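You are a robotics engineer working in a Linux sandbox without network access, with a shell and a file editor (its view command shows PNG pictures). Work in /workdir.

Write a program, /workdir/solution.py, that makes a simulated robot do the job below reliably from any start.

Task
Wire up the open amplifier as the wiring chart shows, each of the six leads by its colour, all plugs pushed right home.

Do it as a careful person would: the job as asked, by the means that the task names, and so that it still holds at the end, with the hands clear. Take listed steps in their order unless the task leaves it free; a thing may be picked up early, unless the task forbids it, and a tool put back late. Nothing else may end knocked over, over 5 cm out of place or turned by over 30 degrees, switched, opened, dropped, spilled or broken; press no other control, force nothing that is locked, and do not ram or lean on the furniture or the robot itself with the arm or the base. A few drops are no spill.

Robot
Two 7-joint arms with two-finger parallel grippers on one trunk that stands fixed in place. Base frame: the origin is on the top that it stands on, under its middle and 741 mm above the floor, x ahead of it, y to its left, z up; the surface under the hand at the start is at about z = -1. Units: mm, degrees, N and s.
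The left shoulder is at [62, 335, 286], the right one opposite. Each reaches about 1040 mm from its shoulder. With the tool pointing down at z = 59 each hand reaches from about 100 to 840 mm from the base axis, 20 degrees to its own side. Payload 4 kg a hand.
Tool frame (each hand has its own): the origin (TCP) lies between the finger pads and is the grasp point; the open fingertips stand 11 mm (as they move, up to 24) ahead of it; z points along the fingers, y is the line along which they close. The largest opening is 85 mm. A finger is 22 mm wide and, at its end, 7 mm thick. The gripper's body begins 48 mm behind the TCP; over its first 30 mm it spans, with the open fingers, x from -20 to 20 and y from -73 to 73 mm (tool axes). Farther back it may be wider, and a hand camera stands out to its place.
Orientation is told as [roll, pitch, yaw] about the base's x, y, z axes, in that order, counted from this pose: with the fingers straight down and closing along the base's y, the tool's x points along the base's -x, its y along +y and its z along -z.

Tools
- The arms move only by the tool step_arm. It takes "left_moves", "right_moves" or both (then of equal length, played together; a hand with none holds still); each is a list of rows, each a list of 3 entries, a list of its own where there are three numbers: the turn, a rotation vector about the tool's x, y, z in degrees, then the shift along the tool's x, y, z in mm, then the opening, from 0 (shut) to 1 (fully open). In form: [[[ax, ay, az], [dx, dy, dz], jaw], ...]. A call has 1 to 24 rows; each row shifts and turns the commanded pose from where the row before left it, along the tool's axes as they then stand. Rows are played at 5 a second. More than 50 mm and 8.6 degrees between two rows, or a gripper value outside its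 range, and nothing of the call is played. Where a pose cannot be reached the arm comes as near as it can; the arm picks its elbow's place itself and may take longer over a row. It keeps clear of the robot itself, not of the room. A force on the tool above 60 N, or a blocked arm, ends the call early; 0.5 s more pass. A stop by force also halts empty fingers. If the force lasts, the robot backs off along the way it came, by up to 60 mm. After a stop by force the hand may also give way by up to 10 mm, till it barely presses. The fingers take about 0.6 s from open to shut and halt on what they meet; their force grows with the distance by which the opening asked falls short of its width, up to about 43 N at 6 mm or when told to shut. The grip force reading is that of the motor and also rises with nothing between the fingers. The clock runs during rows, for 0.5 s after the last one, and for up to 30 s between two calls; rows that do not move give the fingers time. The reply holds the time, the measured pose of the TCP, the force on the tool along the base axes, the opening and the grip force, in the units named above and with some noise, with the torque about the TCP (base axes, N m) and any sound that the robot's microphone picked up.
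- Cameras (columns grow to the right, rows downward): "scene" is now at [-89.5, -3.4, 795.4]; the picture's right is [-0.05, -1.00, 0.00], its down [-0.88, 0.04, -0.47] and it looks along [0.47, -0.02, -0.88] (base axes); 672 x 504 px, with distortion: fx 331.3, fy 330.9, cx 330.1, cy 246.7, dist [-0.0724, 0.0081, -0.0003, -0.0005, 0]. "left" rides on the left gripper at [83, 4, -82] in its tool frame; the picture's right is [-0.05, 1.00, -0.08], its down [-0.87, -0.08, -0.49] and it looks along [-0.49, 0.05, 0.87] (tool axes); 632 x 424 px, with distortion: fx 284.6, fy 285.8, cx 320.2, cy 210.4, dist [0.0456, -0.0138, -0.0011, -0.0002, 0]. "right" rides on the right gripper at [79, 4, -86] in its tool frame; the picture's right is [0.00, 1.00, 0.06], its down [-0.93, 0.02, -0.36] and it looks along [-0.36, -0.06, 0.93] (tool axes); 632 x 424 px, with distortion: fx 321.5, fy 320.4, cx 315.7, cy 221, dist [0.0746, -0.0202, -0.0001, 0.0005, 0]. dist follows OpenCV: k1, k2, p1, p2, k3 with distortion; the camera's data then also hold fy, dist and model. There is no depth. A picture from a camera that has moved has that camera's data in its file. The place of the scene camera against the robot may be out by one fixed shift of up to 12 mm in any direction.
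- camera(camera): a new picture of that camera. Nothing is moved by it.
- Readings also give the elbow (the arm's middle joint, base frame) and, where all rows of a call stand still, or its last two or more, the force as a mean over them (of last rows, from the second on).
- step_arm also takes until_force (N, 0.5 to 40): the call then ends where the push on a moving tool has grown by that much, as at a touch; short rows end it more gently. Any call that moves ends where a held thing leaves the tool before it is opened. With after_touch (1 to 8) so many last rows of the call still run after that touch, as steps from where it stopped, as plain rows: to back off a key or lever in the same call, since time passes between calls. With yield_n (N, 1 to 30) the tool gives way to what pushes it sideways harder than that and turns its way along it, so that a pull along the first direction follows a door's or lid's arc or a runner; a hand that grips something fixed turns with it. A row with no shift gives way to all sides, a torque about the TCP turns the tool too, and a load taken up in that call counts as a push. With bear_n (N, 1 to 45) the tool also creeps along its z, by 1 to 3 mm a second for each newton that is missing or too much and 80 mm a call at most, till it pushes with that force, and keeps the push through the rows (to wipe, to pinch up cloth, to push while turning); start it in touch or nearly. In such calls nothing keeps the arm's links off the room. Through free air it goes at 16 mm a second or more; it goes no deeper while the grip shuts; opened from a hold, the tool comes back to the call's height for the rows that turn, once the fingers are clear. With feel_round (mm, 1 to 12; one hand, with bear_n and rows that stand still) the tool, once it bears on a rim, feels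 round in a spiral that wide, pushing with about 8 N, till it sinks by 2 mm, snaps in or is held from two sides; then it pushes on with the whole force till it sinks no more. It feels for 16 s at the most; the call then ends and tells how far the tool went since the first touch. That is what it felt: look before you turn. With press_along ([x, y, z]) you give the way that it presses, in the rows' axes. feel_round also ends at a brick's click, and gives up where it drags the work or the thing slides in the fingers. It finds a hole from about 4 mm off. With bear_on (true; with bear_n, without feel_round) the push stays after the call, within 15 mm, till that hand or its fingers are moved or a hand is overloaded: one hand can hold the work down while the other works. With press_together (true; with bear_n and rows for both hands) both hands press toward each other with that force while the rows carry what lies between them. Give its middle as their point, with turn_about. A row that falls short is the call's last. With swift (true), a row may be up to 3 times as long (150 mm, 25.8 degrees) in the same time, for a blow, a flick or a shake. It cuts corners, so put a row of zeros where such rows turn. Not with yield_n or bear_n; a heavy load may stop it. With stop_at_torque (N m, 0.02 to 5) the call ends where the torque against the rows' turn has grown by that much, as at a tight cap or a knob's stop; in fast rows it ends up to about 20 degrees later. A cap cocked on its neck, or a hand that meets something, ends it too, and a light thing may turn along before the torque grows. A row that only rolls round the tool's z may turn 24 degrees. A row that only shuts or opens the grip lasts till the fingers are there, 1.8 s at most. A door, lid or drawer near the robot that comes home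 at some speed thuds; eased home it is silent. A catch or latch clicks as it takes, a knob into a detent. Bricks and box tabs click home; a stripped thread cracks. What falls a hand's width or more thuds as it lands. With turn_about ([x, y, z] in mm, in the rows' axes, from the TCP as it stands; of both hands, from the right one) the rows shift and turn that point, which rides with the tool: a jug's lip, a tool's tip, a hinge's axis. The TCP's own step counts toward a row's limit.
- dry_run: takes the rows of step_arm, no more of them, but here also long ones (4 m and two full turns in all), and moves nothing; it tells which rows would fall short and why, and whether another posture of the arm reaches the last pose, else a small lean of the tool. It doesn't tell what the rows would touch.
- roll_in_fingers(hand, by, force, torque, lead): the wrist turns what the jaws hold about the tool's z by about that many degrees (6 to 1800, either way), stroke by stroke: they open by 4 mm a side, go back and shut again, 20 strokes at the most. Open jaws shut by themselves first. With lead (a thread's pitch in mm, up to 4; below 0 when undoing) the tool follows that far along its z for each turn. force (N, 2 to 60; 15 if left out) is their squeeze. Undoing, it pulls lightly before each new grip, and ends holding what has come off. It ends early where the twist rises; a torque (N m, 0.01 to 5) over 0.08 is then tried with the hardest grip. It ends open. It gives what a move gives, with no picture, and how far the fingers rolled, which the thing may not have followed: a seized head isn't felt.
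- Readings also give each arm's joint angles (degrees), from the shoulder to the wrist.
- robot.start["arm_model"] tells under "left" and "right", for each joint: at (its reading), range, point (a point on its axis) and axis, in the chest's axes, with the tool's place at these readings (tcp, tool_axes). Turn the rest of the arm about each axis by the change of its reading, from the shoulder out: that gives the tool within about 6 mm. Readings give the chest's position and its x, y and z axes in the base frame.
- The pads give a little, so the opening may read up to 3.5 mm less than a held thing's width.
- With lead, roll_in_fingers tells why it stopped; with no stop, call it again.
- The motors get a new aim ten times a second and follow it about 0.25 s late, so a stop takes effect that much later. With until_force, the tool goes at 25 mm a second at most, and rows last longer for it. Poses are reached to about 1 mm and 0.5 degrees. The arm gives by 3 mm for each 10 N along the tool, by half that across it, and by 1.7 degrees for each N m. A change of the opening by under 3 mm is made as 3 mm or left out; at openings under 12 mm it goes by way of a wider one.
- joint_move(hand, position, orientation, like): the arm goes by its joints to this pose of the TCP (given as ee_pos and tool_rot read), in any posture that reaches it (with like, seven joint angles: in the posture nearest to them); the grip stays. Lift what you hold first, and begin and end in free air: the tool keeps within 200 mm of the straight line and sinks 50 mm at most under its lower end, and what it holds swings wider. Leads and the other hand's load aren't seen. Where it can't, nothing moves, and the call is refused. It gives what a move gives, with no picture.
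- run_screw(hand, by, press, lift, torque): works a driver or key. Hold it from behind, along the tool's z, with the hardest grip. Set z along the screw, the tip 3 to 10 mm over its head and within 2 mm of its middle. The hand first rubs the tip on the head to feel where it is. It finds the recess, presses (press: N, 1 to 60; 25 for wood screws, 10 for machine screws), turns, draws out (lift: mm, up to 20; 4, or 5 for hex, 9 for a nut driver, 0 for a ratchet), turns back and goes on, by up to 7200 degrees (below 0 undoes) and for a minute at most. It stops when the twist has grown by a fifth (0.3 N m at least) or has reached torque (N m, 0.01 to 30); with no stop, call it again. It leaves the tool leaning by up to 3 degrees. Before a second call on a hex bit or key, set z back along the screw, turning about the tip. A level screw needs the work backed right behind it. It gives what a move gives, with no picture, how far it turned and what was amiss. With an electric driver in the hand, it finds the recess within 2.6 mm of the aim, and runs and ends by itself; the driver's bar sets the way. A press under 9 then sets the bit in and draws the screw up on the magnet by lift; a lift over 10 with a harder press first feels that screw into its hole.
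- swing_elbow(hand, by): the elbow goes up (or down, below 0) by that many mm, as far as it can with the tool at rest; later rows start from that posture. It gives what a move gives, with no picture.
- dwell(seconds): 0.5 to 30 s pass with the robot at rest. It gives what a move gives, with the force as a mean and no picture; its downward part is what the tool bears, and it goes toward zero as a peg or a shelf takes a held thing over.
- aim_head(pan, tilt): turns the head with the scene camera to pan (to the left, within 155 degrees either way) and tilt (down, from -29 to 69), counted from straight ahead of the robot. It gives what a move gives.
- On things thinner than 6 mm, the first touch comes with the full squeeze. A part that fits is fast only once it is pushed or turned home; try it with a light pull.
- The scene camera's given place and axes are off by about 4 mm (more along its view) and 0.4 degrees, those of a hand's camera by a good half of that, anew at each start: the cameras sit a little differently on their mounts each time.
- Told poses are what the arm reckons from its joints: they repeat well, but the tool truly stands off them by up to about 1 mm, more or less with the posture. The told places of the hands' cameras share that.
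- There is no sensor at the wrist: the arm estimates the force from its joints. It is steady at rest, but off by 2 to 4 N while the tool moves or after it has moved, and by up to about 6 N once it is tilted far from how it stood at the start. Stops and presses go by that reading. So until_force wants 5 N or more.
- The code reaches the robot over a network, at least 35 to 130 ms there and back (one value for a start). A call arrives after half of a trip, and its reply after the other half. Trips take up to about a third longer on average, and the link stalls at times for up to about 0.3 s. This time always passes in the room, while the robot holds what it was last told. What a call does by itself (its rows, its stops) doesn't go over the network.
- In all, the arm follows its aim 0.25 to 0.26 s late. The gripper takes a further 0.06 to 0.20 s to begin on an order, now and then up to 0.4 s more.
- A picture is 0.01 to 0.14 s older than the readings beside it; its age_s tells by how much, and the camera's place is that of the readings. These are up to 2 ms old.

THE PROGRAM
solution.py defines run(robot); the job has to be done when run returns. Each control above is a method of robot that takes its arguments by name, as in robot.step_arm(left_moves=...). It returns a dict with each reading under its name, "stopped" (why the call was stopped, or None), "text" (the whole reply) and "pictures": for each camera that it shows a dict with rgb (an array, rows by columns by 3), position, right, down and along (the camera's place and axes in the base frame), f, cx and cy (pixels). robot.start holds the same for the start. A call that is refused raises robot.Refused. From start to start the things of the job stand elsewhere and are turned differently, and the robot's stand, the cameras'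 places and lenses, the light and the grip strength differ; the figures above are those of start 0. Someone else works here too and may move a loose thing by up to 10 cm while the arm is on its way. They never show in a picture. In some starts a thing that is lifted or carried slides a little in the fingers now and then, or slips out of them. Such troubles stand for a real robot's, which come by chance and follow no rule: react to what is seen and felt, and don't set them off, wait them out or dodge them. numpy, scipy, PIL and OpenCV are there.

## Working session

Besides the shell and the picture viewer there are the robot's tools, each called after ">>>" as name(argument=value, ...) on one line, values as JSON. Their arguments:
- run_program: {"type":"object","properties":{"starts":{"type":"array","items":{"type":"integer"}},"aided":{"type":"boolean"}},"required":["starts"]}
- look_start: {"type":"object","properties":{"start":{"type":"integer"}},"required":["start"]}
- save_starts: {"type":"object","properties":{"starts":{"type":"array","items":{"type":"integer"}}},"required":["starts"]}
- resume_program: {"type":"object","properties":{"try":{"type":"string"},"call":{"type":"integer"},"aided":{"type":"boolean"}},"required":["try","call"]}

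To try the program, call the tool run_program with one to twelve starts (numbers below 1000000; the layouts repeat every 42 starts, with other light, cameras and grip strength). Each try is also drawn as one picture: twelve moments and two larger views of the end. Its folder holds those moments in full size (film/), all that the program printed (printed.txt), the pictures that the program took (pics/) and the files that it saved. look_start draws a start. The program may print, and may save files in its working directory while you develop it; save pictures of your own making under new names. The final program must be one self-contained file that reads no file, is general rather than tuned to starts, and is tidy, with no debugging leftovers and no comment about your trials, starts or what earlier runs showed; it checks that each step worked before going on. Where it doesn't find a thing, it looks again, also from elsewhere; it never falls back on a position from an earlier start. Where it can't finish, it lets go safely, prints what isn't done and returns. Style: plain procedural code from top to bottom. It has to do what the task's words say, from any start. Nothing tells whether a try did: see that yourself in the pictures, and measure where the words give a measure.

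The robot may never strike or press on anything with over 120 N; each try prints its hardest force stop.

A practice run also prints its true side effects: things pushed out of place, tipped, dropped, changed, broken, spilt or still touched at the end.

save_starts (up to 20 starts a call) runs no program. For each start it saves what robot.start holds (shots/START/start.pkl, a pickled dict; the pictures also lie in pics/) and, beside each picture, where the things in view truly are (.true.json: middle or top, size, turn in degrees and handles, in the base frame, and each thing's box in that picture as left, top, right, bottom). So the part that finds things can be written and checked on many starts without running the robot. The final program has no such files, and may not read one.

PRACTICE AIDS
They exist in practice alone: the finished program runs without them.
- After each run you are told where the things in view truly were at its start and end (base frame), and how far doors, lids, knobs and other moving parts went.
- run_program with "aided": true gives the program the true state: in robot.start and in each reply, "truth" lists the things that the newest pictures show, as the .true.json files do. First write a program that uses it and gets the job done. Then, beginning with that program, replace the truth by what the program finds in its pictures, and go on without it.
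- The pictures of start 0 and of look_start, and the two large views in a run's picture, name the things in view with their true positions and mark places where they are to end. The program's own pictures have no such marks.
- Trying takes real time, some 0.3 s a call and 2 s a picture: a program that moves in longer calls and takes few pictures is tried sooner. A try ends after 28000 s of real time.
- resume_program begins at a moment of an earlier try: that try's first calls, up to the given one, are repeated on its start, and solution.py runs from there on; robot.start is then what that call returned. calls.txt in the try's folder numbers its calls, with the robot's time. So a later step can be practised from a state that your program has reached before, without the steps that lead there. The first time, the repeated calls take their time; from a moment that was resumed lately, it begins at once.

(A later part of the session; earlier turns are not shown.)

View /tmp/m.png

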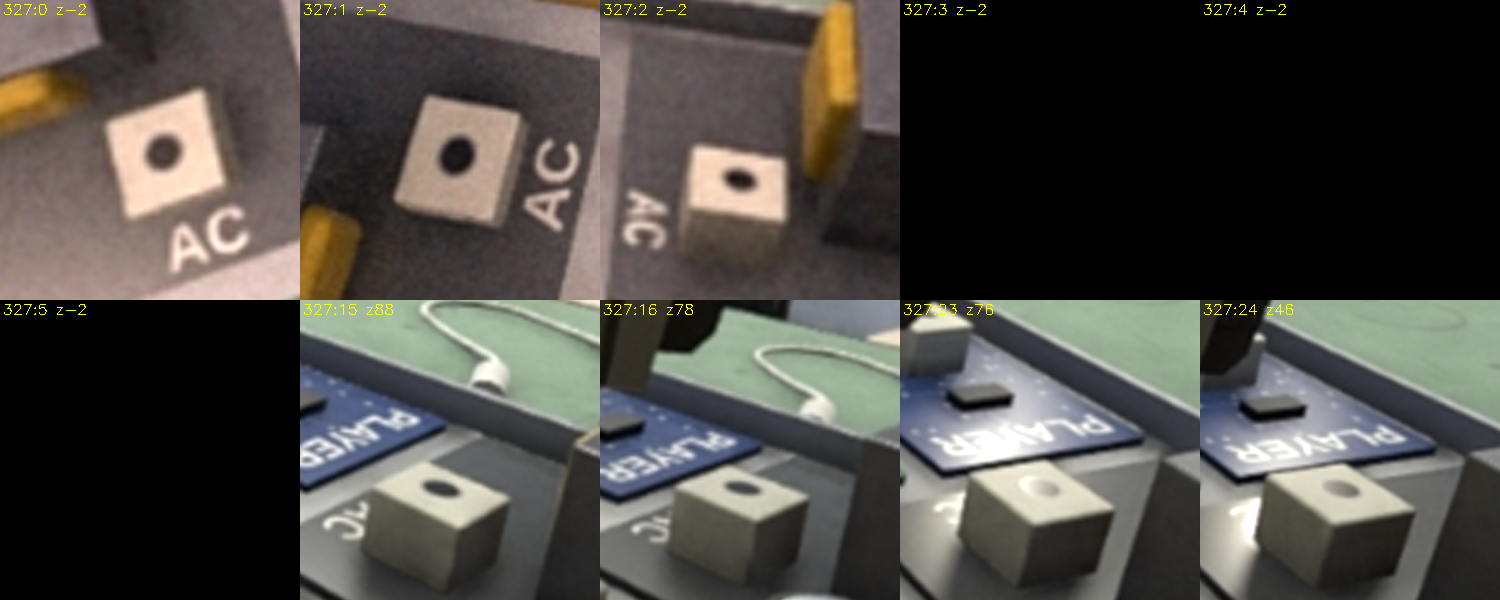

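```bash
cd /workdir && wc -l src/*.py && cat src/00_head.py src/10_arm.py src/20_move.py
```

```text
   123 src/00_head.py
   246 src/10_arm.py
   225 src/20_move.py
   447 src/30_see.py
   430 src/40_plan.py
   689 src/50_job.py
  2160 total
"""Wire up the open amplifier as its wiring chart shows.

The hand cameras survey the amplifier, read the chart and find the leads, which are then wired in the order in which the
finished ones stand least in the way.  A plug that lies on the bench is taken with the hand leaning toward its cord, so
that a quarter turn stands it upright over its socket; where that grip is out of reach, the plug or its whole lead is
first laid down in a better place.  The pin feels for the hole, and the plug is pushed until it snaps and then pressed
right home by its back end.  It counts as home while the pictures show it in its socket with no gap under it.
Lengths are in mm, joint angles and leans in degrees, other angles in radians.
"""
from itertools import chain, product
from types import SimpleNamespace

import cv2
import numpy as np
from scipy import ndimage
from scipy.optimize import least_squares, linear_sum_assignment
from scipy.spatial.transform import Rotation

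HANDS = ("right", "left")
UP = np.array([0.0, 0.0, 1.0])
TOOL_DOWN = np.diag([-1.0, 1.0, -1.0])
FULL_GAP = 85.0
FINGERTIP = 23.5
PAD_HALF_WIDTH = 11.0
GRIP_DEPTH = 5.6

# The amplifier at its nominal size, from its middle: (toward its back, toward its left); heights are above the bench.
SOCKET_NAMES = ("PLAYER OUT", "TONE IN", "TONE OUT", "POWER IN", "POWER DC", "POWER A", "POWER B",
                "MAINS AC", "SUPPLY AC", "SUPPLY DC", "SPEAKERS A", "SPEAKERS B")
SOCKETS = np.array([(-60, 120), (-60, 56), (-60, 10), (-72, -46), (-28, -46), (-60, -88), (-60, -130),
                    (28, 85), (28, 25), (28, -25), (28, -83), (28, -127)], float)
JACK_SOCKETS = (0, 1, 2, 3)
SOCKET_HEIGHT = 44.0
CASE_HALF = np.array([105.0, 160.0])
BOARDS = (((-95, -5, 90, 150), (50, 70, 135)), ((-95, -5, -15, 80), (35, 110, 60)),
          ((-95, -5, -150, -25), (140, 35, 35)), ((5, 95, 60, 150), (80, 80, 85)),
          ((5, 95, -50, 50), (130, 95, 35)), ((5, 95, -150, -60), (40, 42, 50)))
CASE_PARTS = (((-105, 105, -160, 160), 36), ((-117, -105, -140, -50), 27), ((37, 93, 84, 142), 65),
              ((63, 79, 31, 47), 51), ((63, 79, -47, -31), 51))
# The chart draws the amplifier to scale; this is its sheet in the same measure.
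CHART_SHEET = (-110, 135, -175, 175)

# A plug at its nominal size.  Its place is the middle of the face that the pin stands on, its axis points along the pin.
PLUG_RADIUS = 6.4
PLUG_BODY = 25.0
PLUG_SLEEVE = 7.5
CORD_RADIUS = 1.5
CORD_LENGTH = 212.0
HANG_LENGTH = 240.0
# The loop of a lead that is plugged in may stand or flop this far from the line between its plugs.
LOOP_RADIUS = 84.0

# All that the program knows of the robot and the bench.
W = SimpleNamespace()


# ---------------------------------------------------------------- geometry

def unit(v):
    v = np.asarray(v, float)
    return v / np.maximum(np.linalg.norm(v, axis=-1, keepdims=True), 1e-9)


def norm(v):
    return np.linalg.norm(v, axis=-1)


def turn(axis, angle):
    """Rotation matrices about one axis by an array of angles."""
    k = np.cross(np.eye(3), axis)
    angle = np.asarray(angle, float)[..., None, None]
    return np.eye(3) + np.sin(angle) * k + (1 - np.cos(angle)) * (k @ k)


def rotvec(R):
    return Rotation.from_matrix(R).as_rotvec()


def heading(angle):
    return np.stack([np.cos(angle), np.sin(angle), np.zeros(np.shape(angle))], -1)


def at_height(xy, z):
    xy = np.asarray(xy, float)[..., :2]
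    return np.concatenate([xy, np.broadcast_to(z, xy.shape[:-1])[..., None]], -1)


def grid(*axes):
    return np.stack(np.meshgrid(*axes, indexing="ij"), -1).astype(float)


def in_box(xy, box, margin=0.0):
    return ((xy[..., 0] > box[0] - margin) & (xy[..., 0] < box[1] + margin)
            & (xy[..., 1] > box[2] - margin) & (xy[..., 1] < box[3] + margin))


def segment_distance(points, a, b):
    a, b = np.asarray(a, float), np.asarray(b, float)
    t = np.clip((points - a) @ (b - a) / max((b - a) @ (b - a), 1e-9), 0, 1)
    return norm(points - a - t[..., None] * (b - a))


def disc(radius):
    size = 2 * int(round(radius)) + 1
    return cv2.getStructuringElement(cv2.MORPH_ELLIPSE, (size, size))


def from_amp(xy, height):
    """Base-frame points of nominal places on the amplifier."""
    return W.scale * at_height(xy, height) @ turn(UP, W.amp_yaw).T + at_height(W.amp_middle, W.bench)


def to_amp(points):
    return (np.asarray(points)[..., :2] - W.amp_middle) @ turn(UP, W.amp_yaw)[:2, :2] / W.scale


def socket_top(socket):
    return from_amp(SOCKETS[socket], SOCKET_HEIGHT)


def off_case(points):
    """How far points lie outside the amplifier's outline."""
    return W.scale * norm(np.maximum(np.abs(to_amp(points)) - CASE_HALF, 0))


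# ---------------------------------------------------------------- the arms' kinematics

def arm_model(start, hand):
    told = start["arm_model"][hand]
    arm = SimpleNamespace(at=np.array(told["at"]), axes=unit(told["axis"]), tool=np.array(told["tool_axes"]).T,
                          points=np.vstack([told["point"], told["tcp"]]) + start["chest position"])
    arm.low, arm.high = np.array(told["range"]).T + [[7, 7, 7, 16, 7, 6, 7], [-7, -7, -7, -4, -7, -6, -7]]
    arm.signs = np.array([np.sign(arm.axes[i] @ (arm.points[i + 1] - arm.points[i])) for i in (0, 2, 4, 6)])
    upright, _, arm.upright_tool = forward(arm, np.zeros(7))
    arm.shoulder = np.array([upright[0, 0], upright[0, 1], upright[1, 2]])
    arm.lengths = np.diff(upright[1::2, 2])
    return arm


def forward(arm, q):
    """Points on the seven joints and the TCP, the joints' axes and the tool's axes, for an array of postures."""
    q = np.asarray(q, float)
    R = np.broadcast_to(np.eye(3), q.shape[:-1] + (3, 3))
    points, axes = [np.broadcast_to(arm.points[0], q.shape[:-1] + (3,))], []
    for i in range(7):
        axes.append(R @ arm.axes[i])
        R = R @ turn(arm.axes[i], np.radians(q[..., i] - arm.at[i]))
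        points.append(points[-1] + R @ (arm.points[i + 1] - arm.points[i]))
    return np.stack(points, -2), np.stack(axes, -2), R @ arm.tool


def inverse(arm, p, R, swing):
    """Postures for an array of poses, with the elbow swung by that angle from its highest place."""
    upper, fore, hand = arm.lengths
    wrist = p - hand * R[..., 2] - arm.shoulder
    reach = np.clip(norm(wrist), 120, upper + fore - 0.1)[..., None]
    out = unit(wrist)
    high = unit(UP - out * out[..., 2:])
    side = high * np.cos(swing) + np.cross(out, high) * np.sin(swing)
    along = (upper ** 2 + reach ** 2 - fore ** 2) / (2 * reach)
    elbow = along * out + np.sqrt(upper ** 2 - along ** 2) * side
    frame, q = np.eye(3), []
    for link in (elbow / upper, (reach * out - elbow) / fore, R[..., 2]):
        local = np.einsum("...ji,...j->...i", frame, link)
        q += [np.arctan2(local[..., 1], local[..., 0]), np.arccos(np.clip(local[..., 2], -1, 1))]
        frame = frame @ turn(UP, q[-2]) @ turn([0.0, 1.0, 0.0], q[-1])
    rest = np.swapaxes(frame, -1, -2) @ R @ arm.upright_tool.T
    q = np.degrees(np.stack(q + [np.arctan2(rest[..., 1, 0], rest[..., 0, 0])], -1))
    q[..., ::2] *= arm.signs
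    return q


def other(hand):
    return HANDS[1 - HANDS.index(hand)]


def joints(hand):
    return np.array(W.reading[hand + "_joint angles"])


def measured_pose(hand):
    R = Rotation.from_euler("xyz", W.reading[hand + "_tool_rot"], degrees=True).as_matrix() @ TOOL_DOWN
    return np.array(W.reading[hand + "_ee_pos"]), R


def rest_posture(hand):
    """Folded up beside the work."""
    return np.array([-12, -8, 0, 76, 0, 106, 120] if hand == "right" else [-35, -8, 0, 76, 0, 106, -120], float)


# ---------------------------------------------------------------- clearances

CELL = 2.0
MAP_CORNER = np.array([-300.0, -800.0])
MAP_XY = grid(np.arange(560), np.arange(950)) * CELL + MAP_CORNER
MAST = (((0, 0, 0), (0, 0, 50), 50), ((-80, 0, 100), (45, 0, 100), 36), ((0, 0, 100), (-140, 0, 800), 30),
        ((-130, 0, 800), (-110, 0, 820), 80))
ROBOT_PARTS = (((-135, 79, -27, 27), 115), ((-150, 15, -27, 27), 800), ((-10, 118, 262, 398), 25),
               ((-10, 118, -398, -262), 25))


def cells(points):
    index = np.rint((np.asarray(points)[..., :2] - MAP_CORNER) / CELL).astype(int)
    return np.clip(index[..., 0], 0, MAP_XY.shape[0] - 1), np.clip(index[..., 1], 0, MAP_XY.shape[1] - 1)


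def update_heights():
    """Maps of how high things stand above the bench: as they are, and widened for the hand and for the arm."""
    height = np.where(W.clutter, 40, 0).astype(np.float32)
    for foot, top in (((0, 0), 115), (W.arm["left"].shoulder[:2], 340), (W.arm["right"].shoulder[:2], 340)):
        height[norm(MAP_XY - foot) < 55] = top
    for box, top in ROBOT_PARTS:
        height = np.maximum(height, top * in_box(MAP_XY, box), dtype=np.float32)
    local = to_amp(MAP_XY)
    near = in_box(local, CASE_PARTS[0][0], 60)
    local, tops, loops = local[near], height[near], np.zeros(near.sum())
    for box, top in CASE_PARTS:
        tops[in_box(local, box)] = top * W.scale
    for socket, place in enumerate(SOCKETS):
        tops[np.abs(local - place).max(-1) < 9.5] = SOCKET_HEIGHT * W.scale
        if socket in W.seated:
            tops[norm(local - place) < 7] = (SOCKET_HEIGHT + PLUG_BODY) * W.scale
            tops[norm(local - place) < 4] = (SOCKET_HEIGHT + PLUG_BODY + PLUG_SLEEVE + 2) * W.scale
    for colour in set(W.seated.values()):
        ends = [SOCKETS[socket] for socket in W.seated if W.seated[socket] == colour]
        away = segment_distance(local, ends[0], ends[-1]) / LOOP_RADIUS
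        dome = SOCKET_HEIGHT + PLUG_BODY + PLUG_SLEEVE + LOOP_RADIUS * np.sqrt(np.maximum(1 - away ** 2, 0))
        loops = np.maximum(loops, W.scale * dome * (away < 0.2 + 0.3 * len(ends)))
    height[near] = tops
    behind, beside = np.moveaxis((MAP_XY - W.chart.foot) @ turn(UP, W.chart.yaw)[:2, :2], -1, 0)
    half_width = CHART_SHEET[3] * W.chart.scale + 4
    stands = (behind > -4) & ((np.abs(beside) < half_width) | (beside < -half_width - 200))
    height[stands] = np.minimum(10 + (behind[stands] + 4) / np.tan(W.chart.lean), 275)
    height[behind > 190] = 2000
    W.heights = [cv2.dilate(height, disc(reach / CELL)) for reach in (2, 8, 46)]
    W.loops = np.zeros_like(height)
    W.loops[near] = loops


def box_points(x, y, z, spacing):
    """Points on the faces of a box that is given by its three ranges."""
    axes = [np.linspace(a, b, max(2, int(np.ceil(abs(b - a) / spacing)) + 1)) for a, b in (x, y, z)]
    inner = np.zeros([len(a) for a in axes], bool)
    inner[1:-1, 1:-1, 1:-1] = True
    return grid(*axes)[~inner]


def hand_points(hand, gap):
    """Points on the two fingertips and on the rest of the hand, in the tool's frame."""
    half = gap / 2
    tip = np.vstack([box_points((-11, 11), (half, half + 7), (18, FINGERTIP), 6),
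                     box_points((-11, 11), (half, half + 12), (-11, 14), 8)])
    links = np.vstack([box_points((-16, 16), (half + 3, half + 24), (-34, -16), 16),
                       box_points((-19, 19), (7, 54 + half / 2), (-78, -50), 16)])
    x, y, z = W.camera_mount[hand]
    ring = grid(np.radians(np.arange(0, 360, 24)), (-98, -116, -134, -152, -175, -200)).reshape(-1, 2)
    body = [links, links * [1, -1, 1], 39 * heading(ring[:, 0]) + ring[:, 1:] * UP,
            box_points((-56, -40), (-16, 16), (-120, -77), 16), box_points((56, 72), (-46, 46), (-165, -128), 16),
            box_points((x - 10, x + 14), (y - 20, y + 20), (z - 22, z + 5), 14)]
    return np.vstack([tip, tip * [1, -1, 1]]), np.vstack(body)


def hand_clearance(hand, p, R, gap):
    """For an array of poses: the free height under the fingertips (the bare bench aside), under the rest of the hand,
    and over the loops of the leads that are plugged in."""
    tips, body = (p[:, None] + points @ np.swapaxes(R, 1, 2) - W.bench * UP for points in hand_points(hand, gap))
    under = W.heights[0][cells(tips)]
    whole = np.concatenate([tips[:, ::8], body], 1)
    return ((tips[..., 2] - np.where(under > 0, under, -100)).min(1), (body[..., 2] - W.heights[1][cells(body)]).min(1),
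            (whole[..., 2] - W.loops[cells(whole)]).min(1))


def depth_in_loops(hand, p, R):
    """For an array of poses: how deep the hand is, on the mean, among the loops that it could catch on."""
    body = p[:, None] + hand_points(hand, 2 * PLUG_RADIUS)[1] @ np.swapaxes(R, 1, 2) - W.bench * UP
    return np.maximum(W.loops[cells(body)] - body[..., 2], 0).mean(1)


def arm_balls(points):
    """Middles and radii of balls along the arm, from the upper arm to the fingers."""
    links = ((1, 3, 0.5, 50), (1, 3, 0.75, 50), (1, 3, 1.0, 55), (3, 5, 0.25, 48), (3, 5, 0.5, 45), (3, 5, 0.75, 45),
             (5, 7, 0.0, 52), (5, 7, 0.2, 44), (5, 7, 0.38, 42), (5, 7, 0.55, 58), (5, 7, 0.78, 56), (5, 7, 1.0, 24))
    balls = np.stack([points[..., a, :] * (1 - t) + points[..., b, :] * t for a, b, t, _ in links], -2)
    return balls, np.array([link[3] for link in links])


def robot_gaps(hand, points, other_posture):
    """How far each ball of the arm is from the mast, from the other arm and from the arm's own base."""
    balls, radii = arm_balls(points)
    far = forward(W.arm[other(hand)], other_posture)[0]
    rods = MAST + ((far[0] * [1, 1, 0], far[1], 70), (far[1], far[3], 70), (far[3], far[5], 50), (far[5], far[7], 75))
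    gaps = np.min([segment_distance(balls, a, b) - radius for a, b, radius in rods], 0)
    shoulder = W.arm[hand].shoulder
    gaps[..., 5:] = np.minimum(gaps[..., 5:], segment_distance(balls[..., 5:, :], shoulder * [1, 1, 0], shoulder) - 55)
    return gaps - radii


def arm_clearance(hand, q, other_posture):
    """The least distance of the arm from the robot and from the room, for an array of postures."""
    points = forward(W.arm[hand], q)[0]
    balls, radii = arm_balls(points)
    above = (balls[..., 2] - W.bench - W.heights[2][cells(balls)] - 0.6 * radii)[..., :9]
    beside = balls[..., 1] - min(W.arm["right"].shoulder[1] - 110, W.amp_middle[1] - 650)
    return np.min([gaps.min(-1) for gaps in (robot_gaps(hand, points, other_posture), above, beside)], 0)


def postures(hand, p, R):
    """The best posture for each pose and its cost, which is infinite where there is no clear one."""
    arm = W.arm[hand]
    best, least = np.zeros((len(p), 7)), np.full(len(p), np.inf)
    for swing in (0.0, 0.35, -0.35, 0.7, -0.7):
        todo = np.flatnonzero(least > 2 * abs(swing) + 0.3)
        q = inverse(arm, p[todo], R[todo], swing)
        room = np.minimum(q - arm.low, arm.high - q).min(-1)
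        todo, q, room = todo[room > 0], q[room > 0], room[room > 0]
        clear = arm_clearance(hand, q, rest_posture(other(hand)))
        cost = (2 * abs(swing) + 2 * np.maximum(1 - room / 12, 0) + 2 * np.maximum(1 - clear / 40, 0)
                + 2 * np.maximum(1 - q[:, 5] / 20, 0) + np.maximum(q[:, 0] - 80, 0) / 8 + np.where(clear > 8, 0, np.inf))
        better = cost < least[todo]
        best[todo[better]], least[todo[better]] = q[better], cost[better]
    return best, least


def stand_off(p, R):
    """Where the hand comes from, and goes back to, when it works at a pose."""
    return p - 40 * R[..., 2] + 30 * UP


def rate_poses(hand, p, R, gap, short=0.0):
    """Postures and costs of poses at the work: the arm reaches them from their stand-offs, and the hand is clear.
    The fingertips may come to rest on something so many millimetres short of the pose."""
    q, cost = postures(hand, p, R)
    for ok in np.array_split(np.flatnonzero(np.isfinite(cost)), 1 + len(p) // 2000):
        tips, body, _ = hand_clearance(hand, p[ok], R[ok], gap)
        cost[ok] += np.where((tips > -short) & (body > 3), 3 * (tips < 0) + 2 * np.maximum(1 - body / 18, 0), np.inf)
        ok = ok[np.isfinite(cost[ok])]
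        back = stand_off(p[ok], R[ok])
        back_q, back_cost = postures(hand, back, R[ok])
        clear = (np.abs(back_q - q[ok]).max(-1) < 100) & (np.minimum(*hand_clearance(hand, back, R[ok], gap)[:2]) > 0)
        cost[ok] += np.where(clear, 0.3 * back_cost + 1.3 * np.sqrt(depth_in_loops(hand, p[ok], R[ok])), np.inf)
    return q, cost


def grip_pose(point, axis, side, lean, flip=1.0):
    """Tool poses that pinch a rod at a point with the corners of the pads.

    The hand stands on the given side of the rod and leans back from square by the given angle, away from where the
    axis points.  With flip = 1 its camera is on the side that the axis points to.
    """
    lean = np.radians(np.asarray(lean, float))[..., None]
    z = np.sin(lean) * axis - np.cos(lean) * side
    across = np.cos(lean) * axis + np.sin(lean) * side
    x = np.asarray(flip)[..., None] * across
    slant = np.maximum(np.abs(lean), 1e-3)
    chord_middle = (np.minimum(GRIP_DEPTH / np.tan(slant), 2 * PAD_HALF_WIDTH) - GRIP_DEPTH * np.tan(slant)) / 2
    way = np.where(lean < 0, -1, 1)
    corner = point - way * chord_middle * axis - GRIP_DEPTH * side
    return corner + way * PAD_HALF_WIDTH * across - FINGERTIP * z, np.stack([x, np.cross(z, x), z], -1)


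def tip_height(p, R):
    return p[..., 2] + FINGERTIP * R[..., 2, 2] - PAD_HALF_WIDTH * np.abs(R[..., 2, 0]) - W.bench


def pick_pose(point, axis, lean, flip=1.0):
    """Tool poses that pinch a lead from above, as deeply as the bench allows."""
    side = unit(UP - axis * axis[..., 2:])
    p, R = grip_pose(point, axis, side, lean, flip)
    return p + np.maximum(0.8 - tip_height(p, R), 0)[..., None] * side / side[..., 2:], R


# ---------------------------------------------------------------- moving

# A greater force than this on a hand in the air means that a cord has caught.
SNAG_FORCE = 9.0


def order(control, **arguments):
    """One call to the robot.  Keeps its readings and sounds, and tells whether it ran through."""
    W.reading = control(**arguments)
    W.sounds += " " + str(W.reading.get("heard", ""))
    return not W.reading["stopped"]


def heard(sound):
    """Whether this sound has come since it was last asked for."""
    came, W.sounds = sound in W.sounds, W.sounds.replace(sound, "")
    return came


def rows_along(hand, poses, stride, most_turn=8.3):
    rows = []
    p, R = measured_pose(hand)
    for next_p, next_R in poses:
        spin = rotvec(R.T @ next_R)
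        count = max(1, int(np.ceil(max(norm(next_p - p) / stride, np.degrees(norm(spin)) / most_turn))))
        for i in range(count):
            axes = R @ Rotation.from_rotvec(spin * i / count).as_matrix()
            rows.append([np.degrees(spin / count).tolist(), ((next_p - p) @ axes / count).tolist(),
                         W.gap[hand] / FULL_GAP])
        p, R = next_p, next_R
    return rows


def in_reach(hand, poses):
    try:
        return "fall short" not in W.robot.dry_run(**{hand + "_moves": rows_along(hand, poses, 1000, 180)})["text"]
    except W.robot.Refused:
        return False


def force_on(hand):
    return np.array(W.reading[hand + "_contact_force"])


def miss(hand, pose):
    """How far the hand is from a pose, a degree counting as two millimetres."""
    p, R = measured_pose(hand)
    return norm(pose[0] - p) + 2 * np.degrees(norm(rotvec(R.T @ pose[1])))


def follow(hand, poses, stride=40.0, **stops):
    rows = rows_along(hand, poses, stride)
    return (all(order(W.robot.step_arm, **{hand + "_moves": rows[i:i + 24]}, **stops) for i in range(0, len(rows), 24))
            and ("out of reach" not in W.reading["text"] or miss(hand, poses[-1]) < 8))


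def feel_along(hand, poses):
    """Follows a close run of poses, unless a force stops it that lasts or that comes twice in one place.
    Gives the number of poses passed."""
    passed, stops = 0, []
    while not follow(hand, poses[passed:], until_force=SNAG_FORCE + len(stops)):
        passed = min(1 + int(np.argmin([miss(hand, pose) for pose in poses])), len(poses) - 1)
        caught = norm(force_on(hand)) > SNAG_FORCE or any(miss(hand, stop) < 20 for stop in stops)
        if caught or not W.reading["stopped"] or len(stops) > 2:
            return passed
        stops.append(measured_pose(hand))
    return len(poses)


def shift(hand, by, stride=20.0, **stops):
    p, R = measured_pose(hand)
    return follow(hand, [(p + by, R)], stride, **stops)


def come_down(hand, p, R, rises):
    """Comes down over a pose in short steps, each of which takes out the error that the last one left."""
    return all(follow(hand, [(p + rise * UP, R)], 15.0) for rise in rises)


def set_gap(hand, gap):
    W.gap[hand] = gap
    order(W.robot.step_arm, **{hand + "_moves": [[[0, 0, 0], [0, 0, 0], gap / FULL_GAP]]})
    return W.reading[hand + "_finger_gap"]


def free_room(hand, q):
    """For an array of postures: the clearance of the arm, the free height under the hand and that over the loops."""
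    points, _, R = forward(W.arm[hand], q)
    tips, body, loops = hand_clearance(hand, points[:, -1], R, max(W.gap[hand], 13))
    return np.stack([arm_clearance(hand, q, joints(other(hand))),
                     np.min([tips, body, tip_height(points[:, -1], R)], 0), loops], 1)


def joint_path(hand, goal):
    """A clear run of postures from the present one to the goal, found by growing a random tree from each; or None."""
    arm, ends = W.arm[hand], np.array([joints(hand), goal])
    room_at_ends = free_room(hand, ends) - 3

    def clear_part(a, b):
        path = np.linspace(a, b, 2 + int(np.abs(b - a).max() / 4))
        away = np.maximum(np.abs(path[:, None] - ends).max(-1, keepdims=True) - 15, 0)
        clear = (free_room(hand, path) > np.minimum((6, 30, 5), (room_at_ends + 0.5 * away).min(1))).all(1)
        return path[np.argmin(np.r_[clear[1:], False])]

    def grow(tree, target):
        branch = min(tree, key=lambda branch: norm((branch[-1] - target) * (3, 3, 2, 2, 1, 1, 0.5)))
        tree.append(branch + [clear_part(branch[-1], target)])
        return tree[-1][-1]

    trees = [[ends[0]]], [[ends[1]]]
    for attempt in range(500):
        target = ends[0] + W.random.random() * (goal - ends[0]) + W.random.normal(size=7) * min(2 * attempt, 45)
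        tip = grow(trees[attempt % 2], np.clip(target, arm.low, arm.high) if attempt else goal)
        if np.allclose(grow(trees[1 - attempt % 2], tip), tip):
            ahead, path = trees[0][-1][1:] + trees[1][-1][-2::-1], [ends[0]]
            while ahead:
                far = max(i for i, q in enumerate(ahead) if not i or np.allclose(clear_part(path[-1], q), q))
                path, ahead = path + [ahead[far]], ahead[far + 1:]
            return path
    return None


def swing_to(hand, start, q, goal=None):
    """Moves by the joints, in legs that are so short that the tool stays near a straight line."""
    points, _, R = forward(W.arm[hand], np.linspace(start, q, 12))
    track = points[:, -1]
    if segment_distance(track, track[0], track[-1]).max() > 130 or track[:, 2].min() < track[[0, -1], 2].min() - 30:
        return swing_to(hand, start, (start + q) / 2) and swing_to(hand, (start + q) / 2, q, goal)
    poses = list(zip(track, R))[1:-1] + [goal or (track[-1], R[-1])]
    angles = Rotation.from_matrix(poses[-1][1] @ TOOL_DOWN).as_euler("xyz", degrees=True)
    try:
        return order(W.robot.joint_move, hand=hand, position=poses[-1][0].tolist(), orientation=angles.tolist(),
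                     like=q.tolist())
    except W.robot.Refused:
        return in_reach(hand, poses) and follow(hand, poses)


def travel(hand, q, goal=None):
    """Brings an empty hand to a posture, or to a pose in about that posture."""
    path = joint_path(hand, q)
    return path is not None and all(swing_to(hand, a, b, goal if b is path[-1] else None)
                                    for a, b in zip(path, path[1:]))


def go_to(hand, p, R):
    """Brings an empty hand to a pose, with the other arm out of the way."""
    q, cost = postures(hand, p[None], R[None])
    return bool(np.isfinite(cost[0])) and rest(other(hand)) and travel(hand, q[0], (p, R))


def rest(hand):
    return np.abs(joints(hand) - rest_posture(hand)).max() < 12 or travel(hand, rest_posture(hand))


def carry_path(hand, held, stations, goal_q, bulge, swerve):
    """Postures and poses that take a held point through stations, each a place and a share of the turn to goal_q.

    The place is kept to, the turn only as far as the joints allow.  The swerve is a further turn about the upright,
    which is taken back on the last leg.
    """
    arm, start = W.arm[hand], joints(hand)
    q, path, poses = start, [], []
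    for (a, done), (b, due) in zip(stations, stations[1:]):
        count = int(np.ceil(max(norm(b - a) / 30, (due - done) * np.abs(goal_q - start).max() / 6, 1)))
        for t in np.linspace(0, 1, count + 1)[1:]:
            place, share = a + t * (b - a), done + t * (due - done)
            wanted = (turn(UP, swerve * (1 - t if b is stations[-1][0] else share))
                      @ forward(arm, start + share * (goal_q - start) + np.sin(np.pi * share) * bulge)[2])
            for _ in range(3):
                points, axes, R = forward(arm, q)
                tip = points[-1] + R @ held
                slopes = np.hstack([np.cross(axes, tip - points[:-1]), 60 * axes]).T
                miss = np.r_[place - tip, 60 * rotvec(wanted @ R.T)]
                for _ in range(2):
                    next_q = q + np.degrees(slopes.T @ np.linalg.solve(slopes @ slopes.T + 40 * np.eye(6), miss))
                    slopes = slopes * ((next_q > arm.low - 2) & (next_q < arm.high + 2))
                q = np.clip(next_q, arm.low - 2, arm.high + 2)
            path.append(q)
            poses.append((place - R @ held, R))
    return np.array(path), poses


def plan_carry(hand, held, stations, goal_q, goal_R, swerve=0.0):
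    """Poses that bring a held point through stations and the tool to goal_R, or None where the arm can't do it."""
    for attempt in range(6):
        path, poses = carry_path(hand, held, stations, goal_q, W.random.normal(size=7) * min(10 * attempt, 22), swerve)
        room = free_room(hand, path)[:, :2]
        if norm(rotvec(poses[-1][1].T @ goal_R)) < 0.1 and (room > np.minimum(room[[0, -1]].min(0) - 3, 5)).all():
            poses[-1] = (stations[-1][0] - goal_R @ held, goal_R)
            if in_reach(hand, poses[::-(1 + len(poses) // 23)][::-1]):
                return poses
    return None


def ways_out(hand, p, R):
    """Places clear of the work to which the hand can go straight from a pose, those right behind it first."""
    ends = []
    for way in unit(grid((0.1, 0.7, 2.0), (0, 0.6, -0.6)).reshape(-1, 2) @ [UP, R[:, 1]] - R[:, 2]):
        line = p + np.arange(20, 241, 20)[:, None] * way
        turned = np.tile(R, (len(line), 1, 1))
        q, cost = postures(hand, line, turned)
        tips, body, loops = hand_clearance(hand, line, turned, W.gap[hand])
        open_way = np.isfinite(cost) & (np.abs(q - joints(hand)).max(1) < 100) & (np.minimum(tips, body) > 0)
        out = np.logical_and.accumulate(open_way) & (loops > 0) & (tip_height(line, turned) > 90)
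        ends += [line[out.argmax()]] if out.any() else []
    return ends


def withdraw(hand):
    """Takes an open hand back from the work.  Where a cord catches on it, it goes in again, works the fingers to shed
    the cord and tries another way."""
    p, R = measured_pose(hand)
    clear_of_plug = p - 25 * R[:, 2] + 4 * UP
    feel_along(hand, [(clear_of_plug, R)])
    for end in ways_out(hand, clear_of_plug, R) + [stand_off(p, R) + rise * UP for rise in (120, 80, 40, 0)]:
        if in_reach(hand, [(end, R)]):
            if feel_along(hand, [(end, R)]):
                return
            slack = 0.7 * clear_of_plug + 0.3 * measured_pose(hand)[0]
            follow(hand, [(slack, R)], 16.0)
            set_gap(hand, 8.0)
            set_gap(hand, max(gap for gap in (opening(), 45, 65, FULL_GAP)
                              if gap == opening() or np.min(hand_clearance(hand, slack[None], R[None], gap)[:2]) > 0))
```

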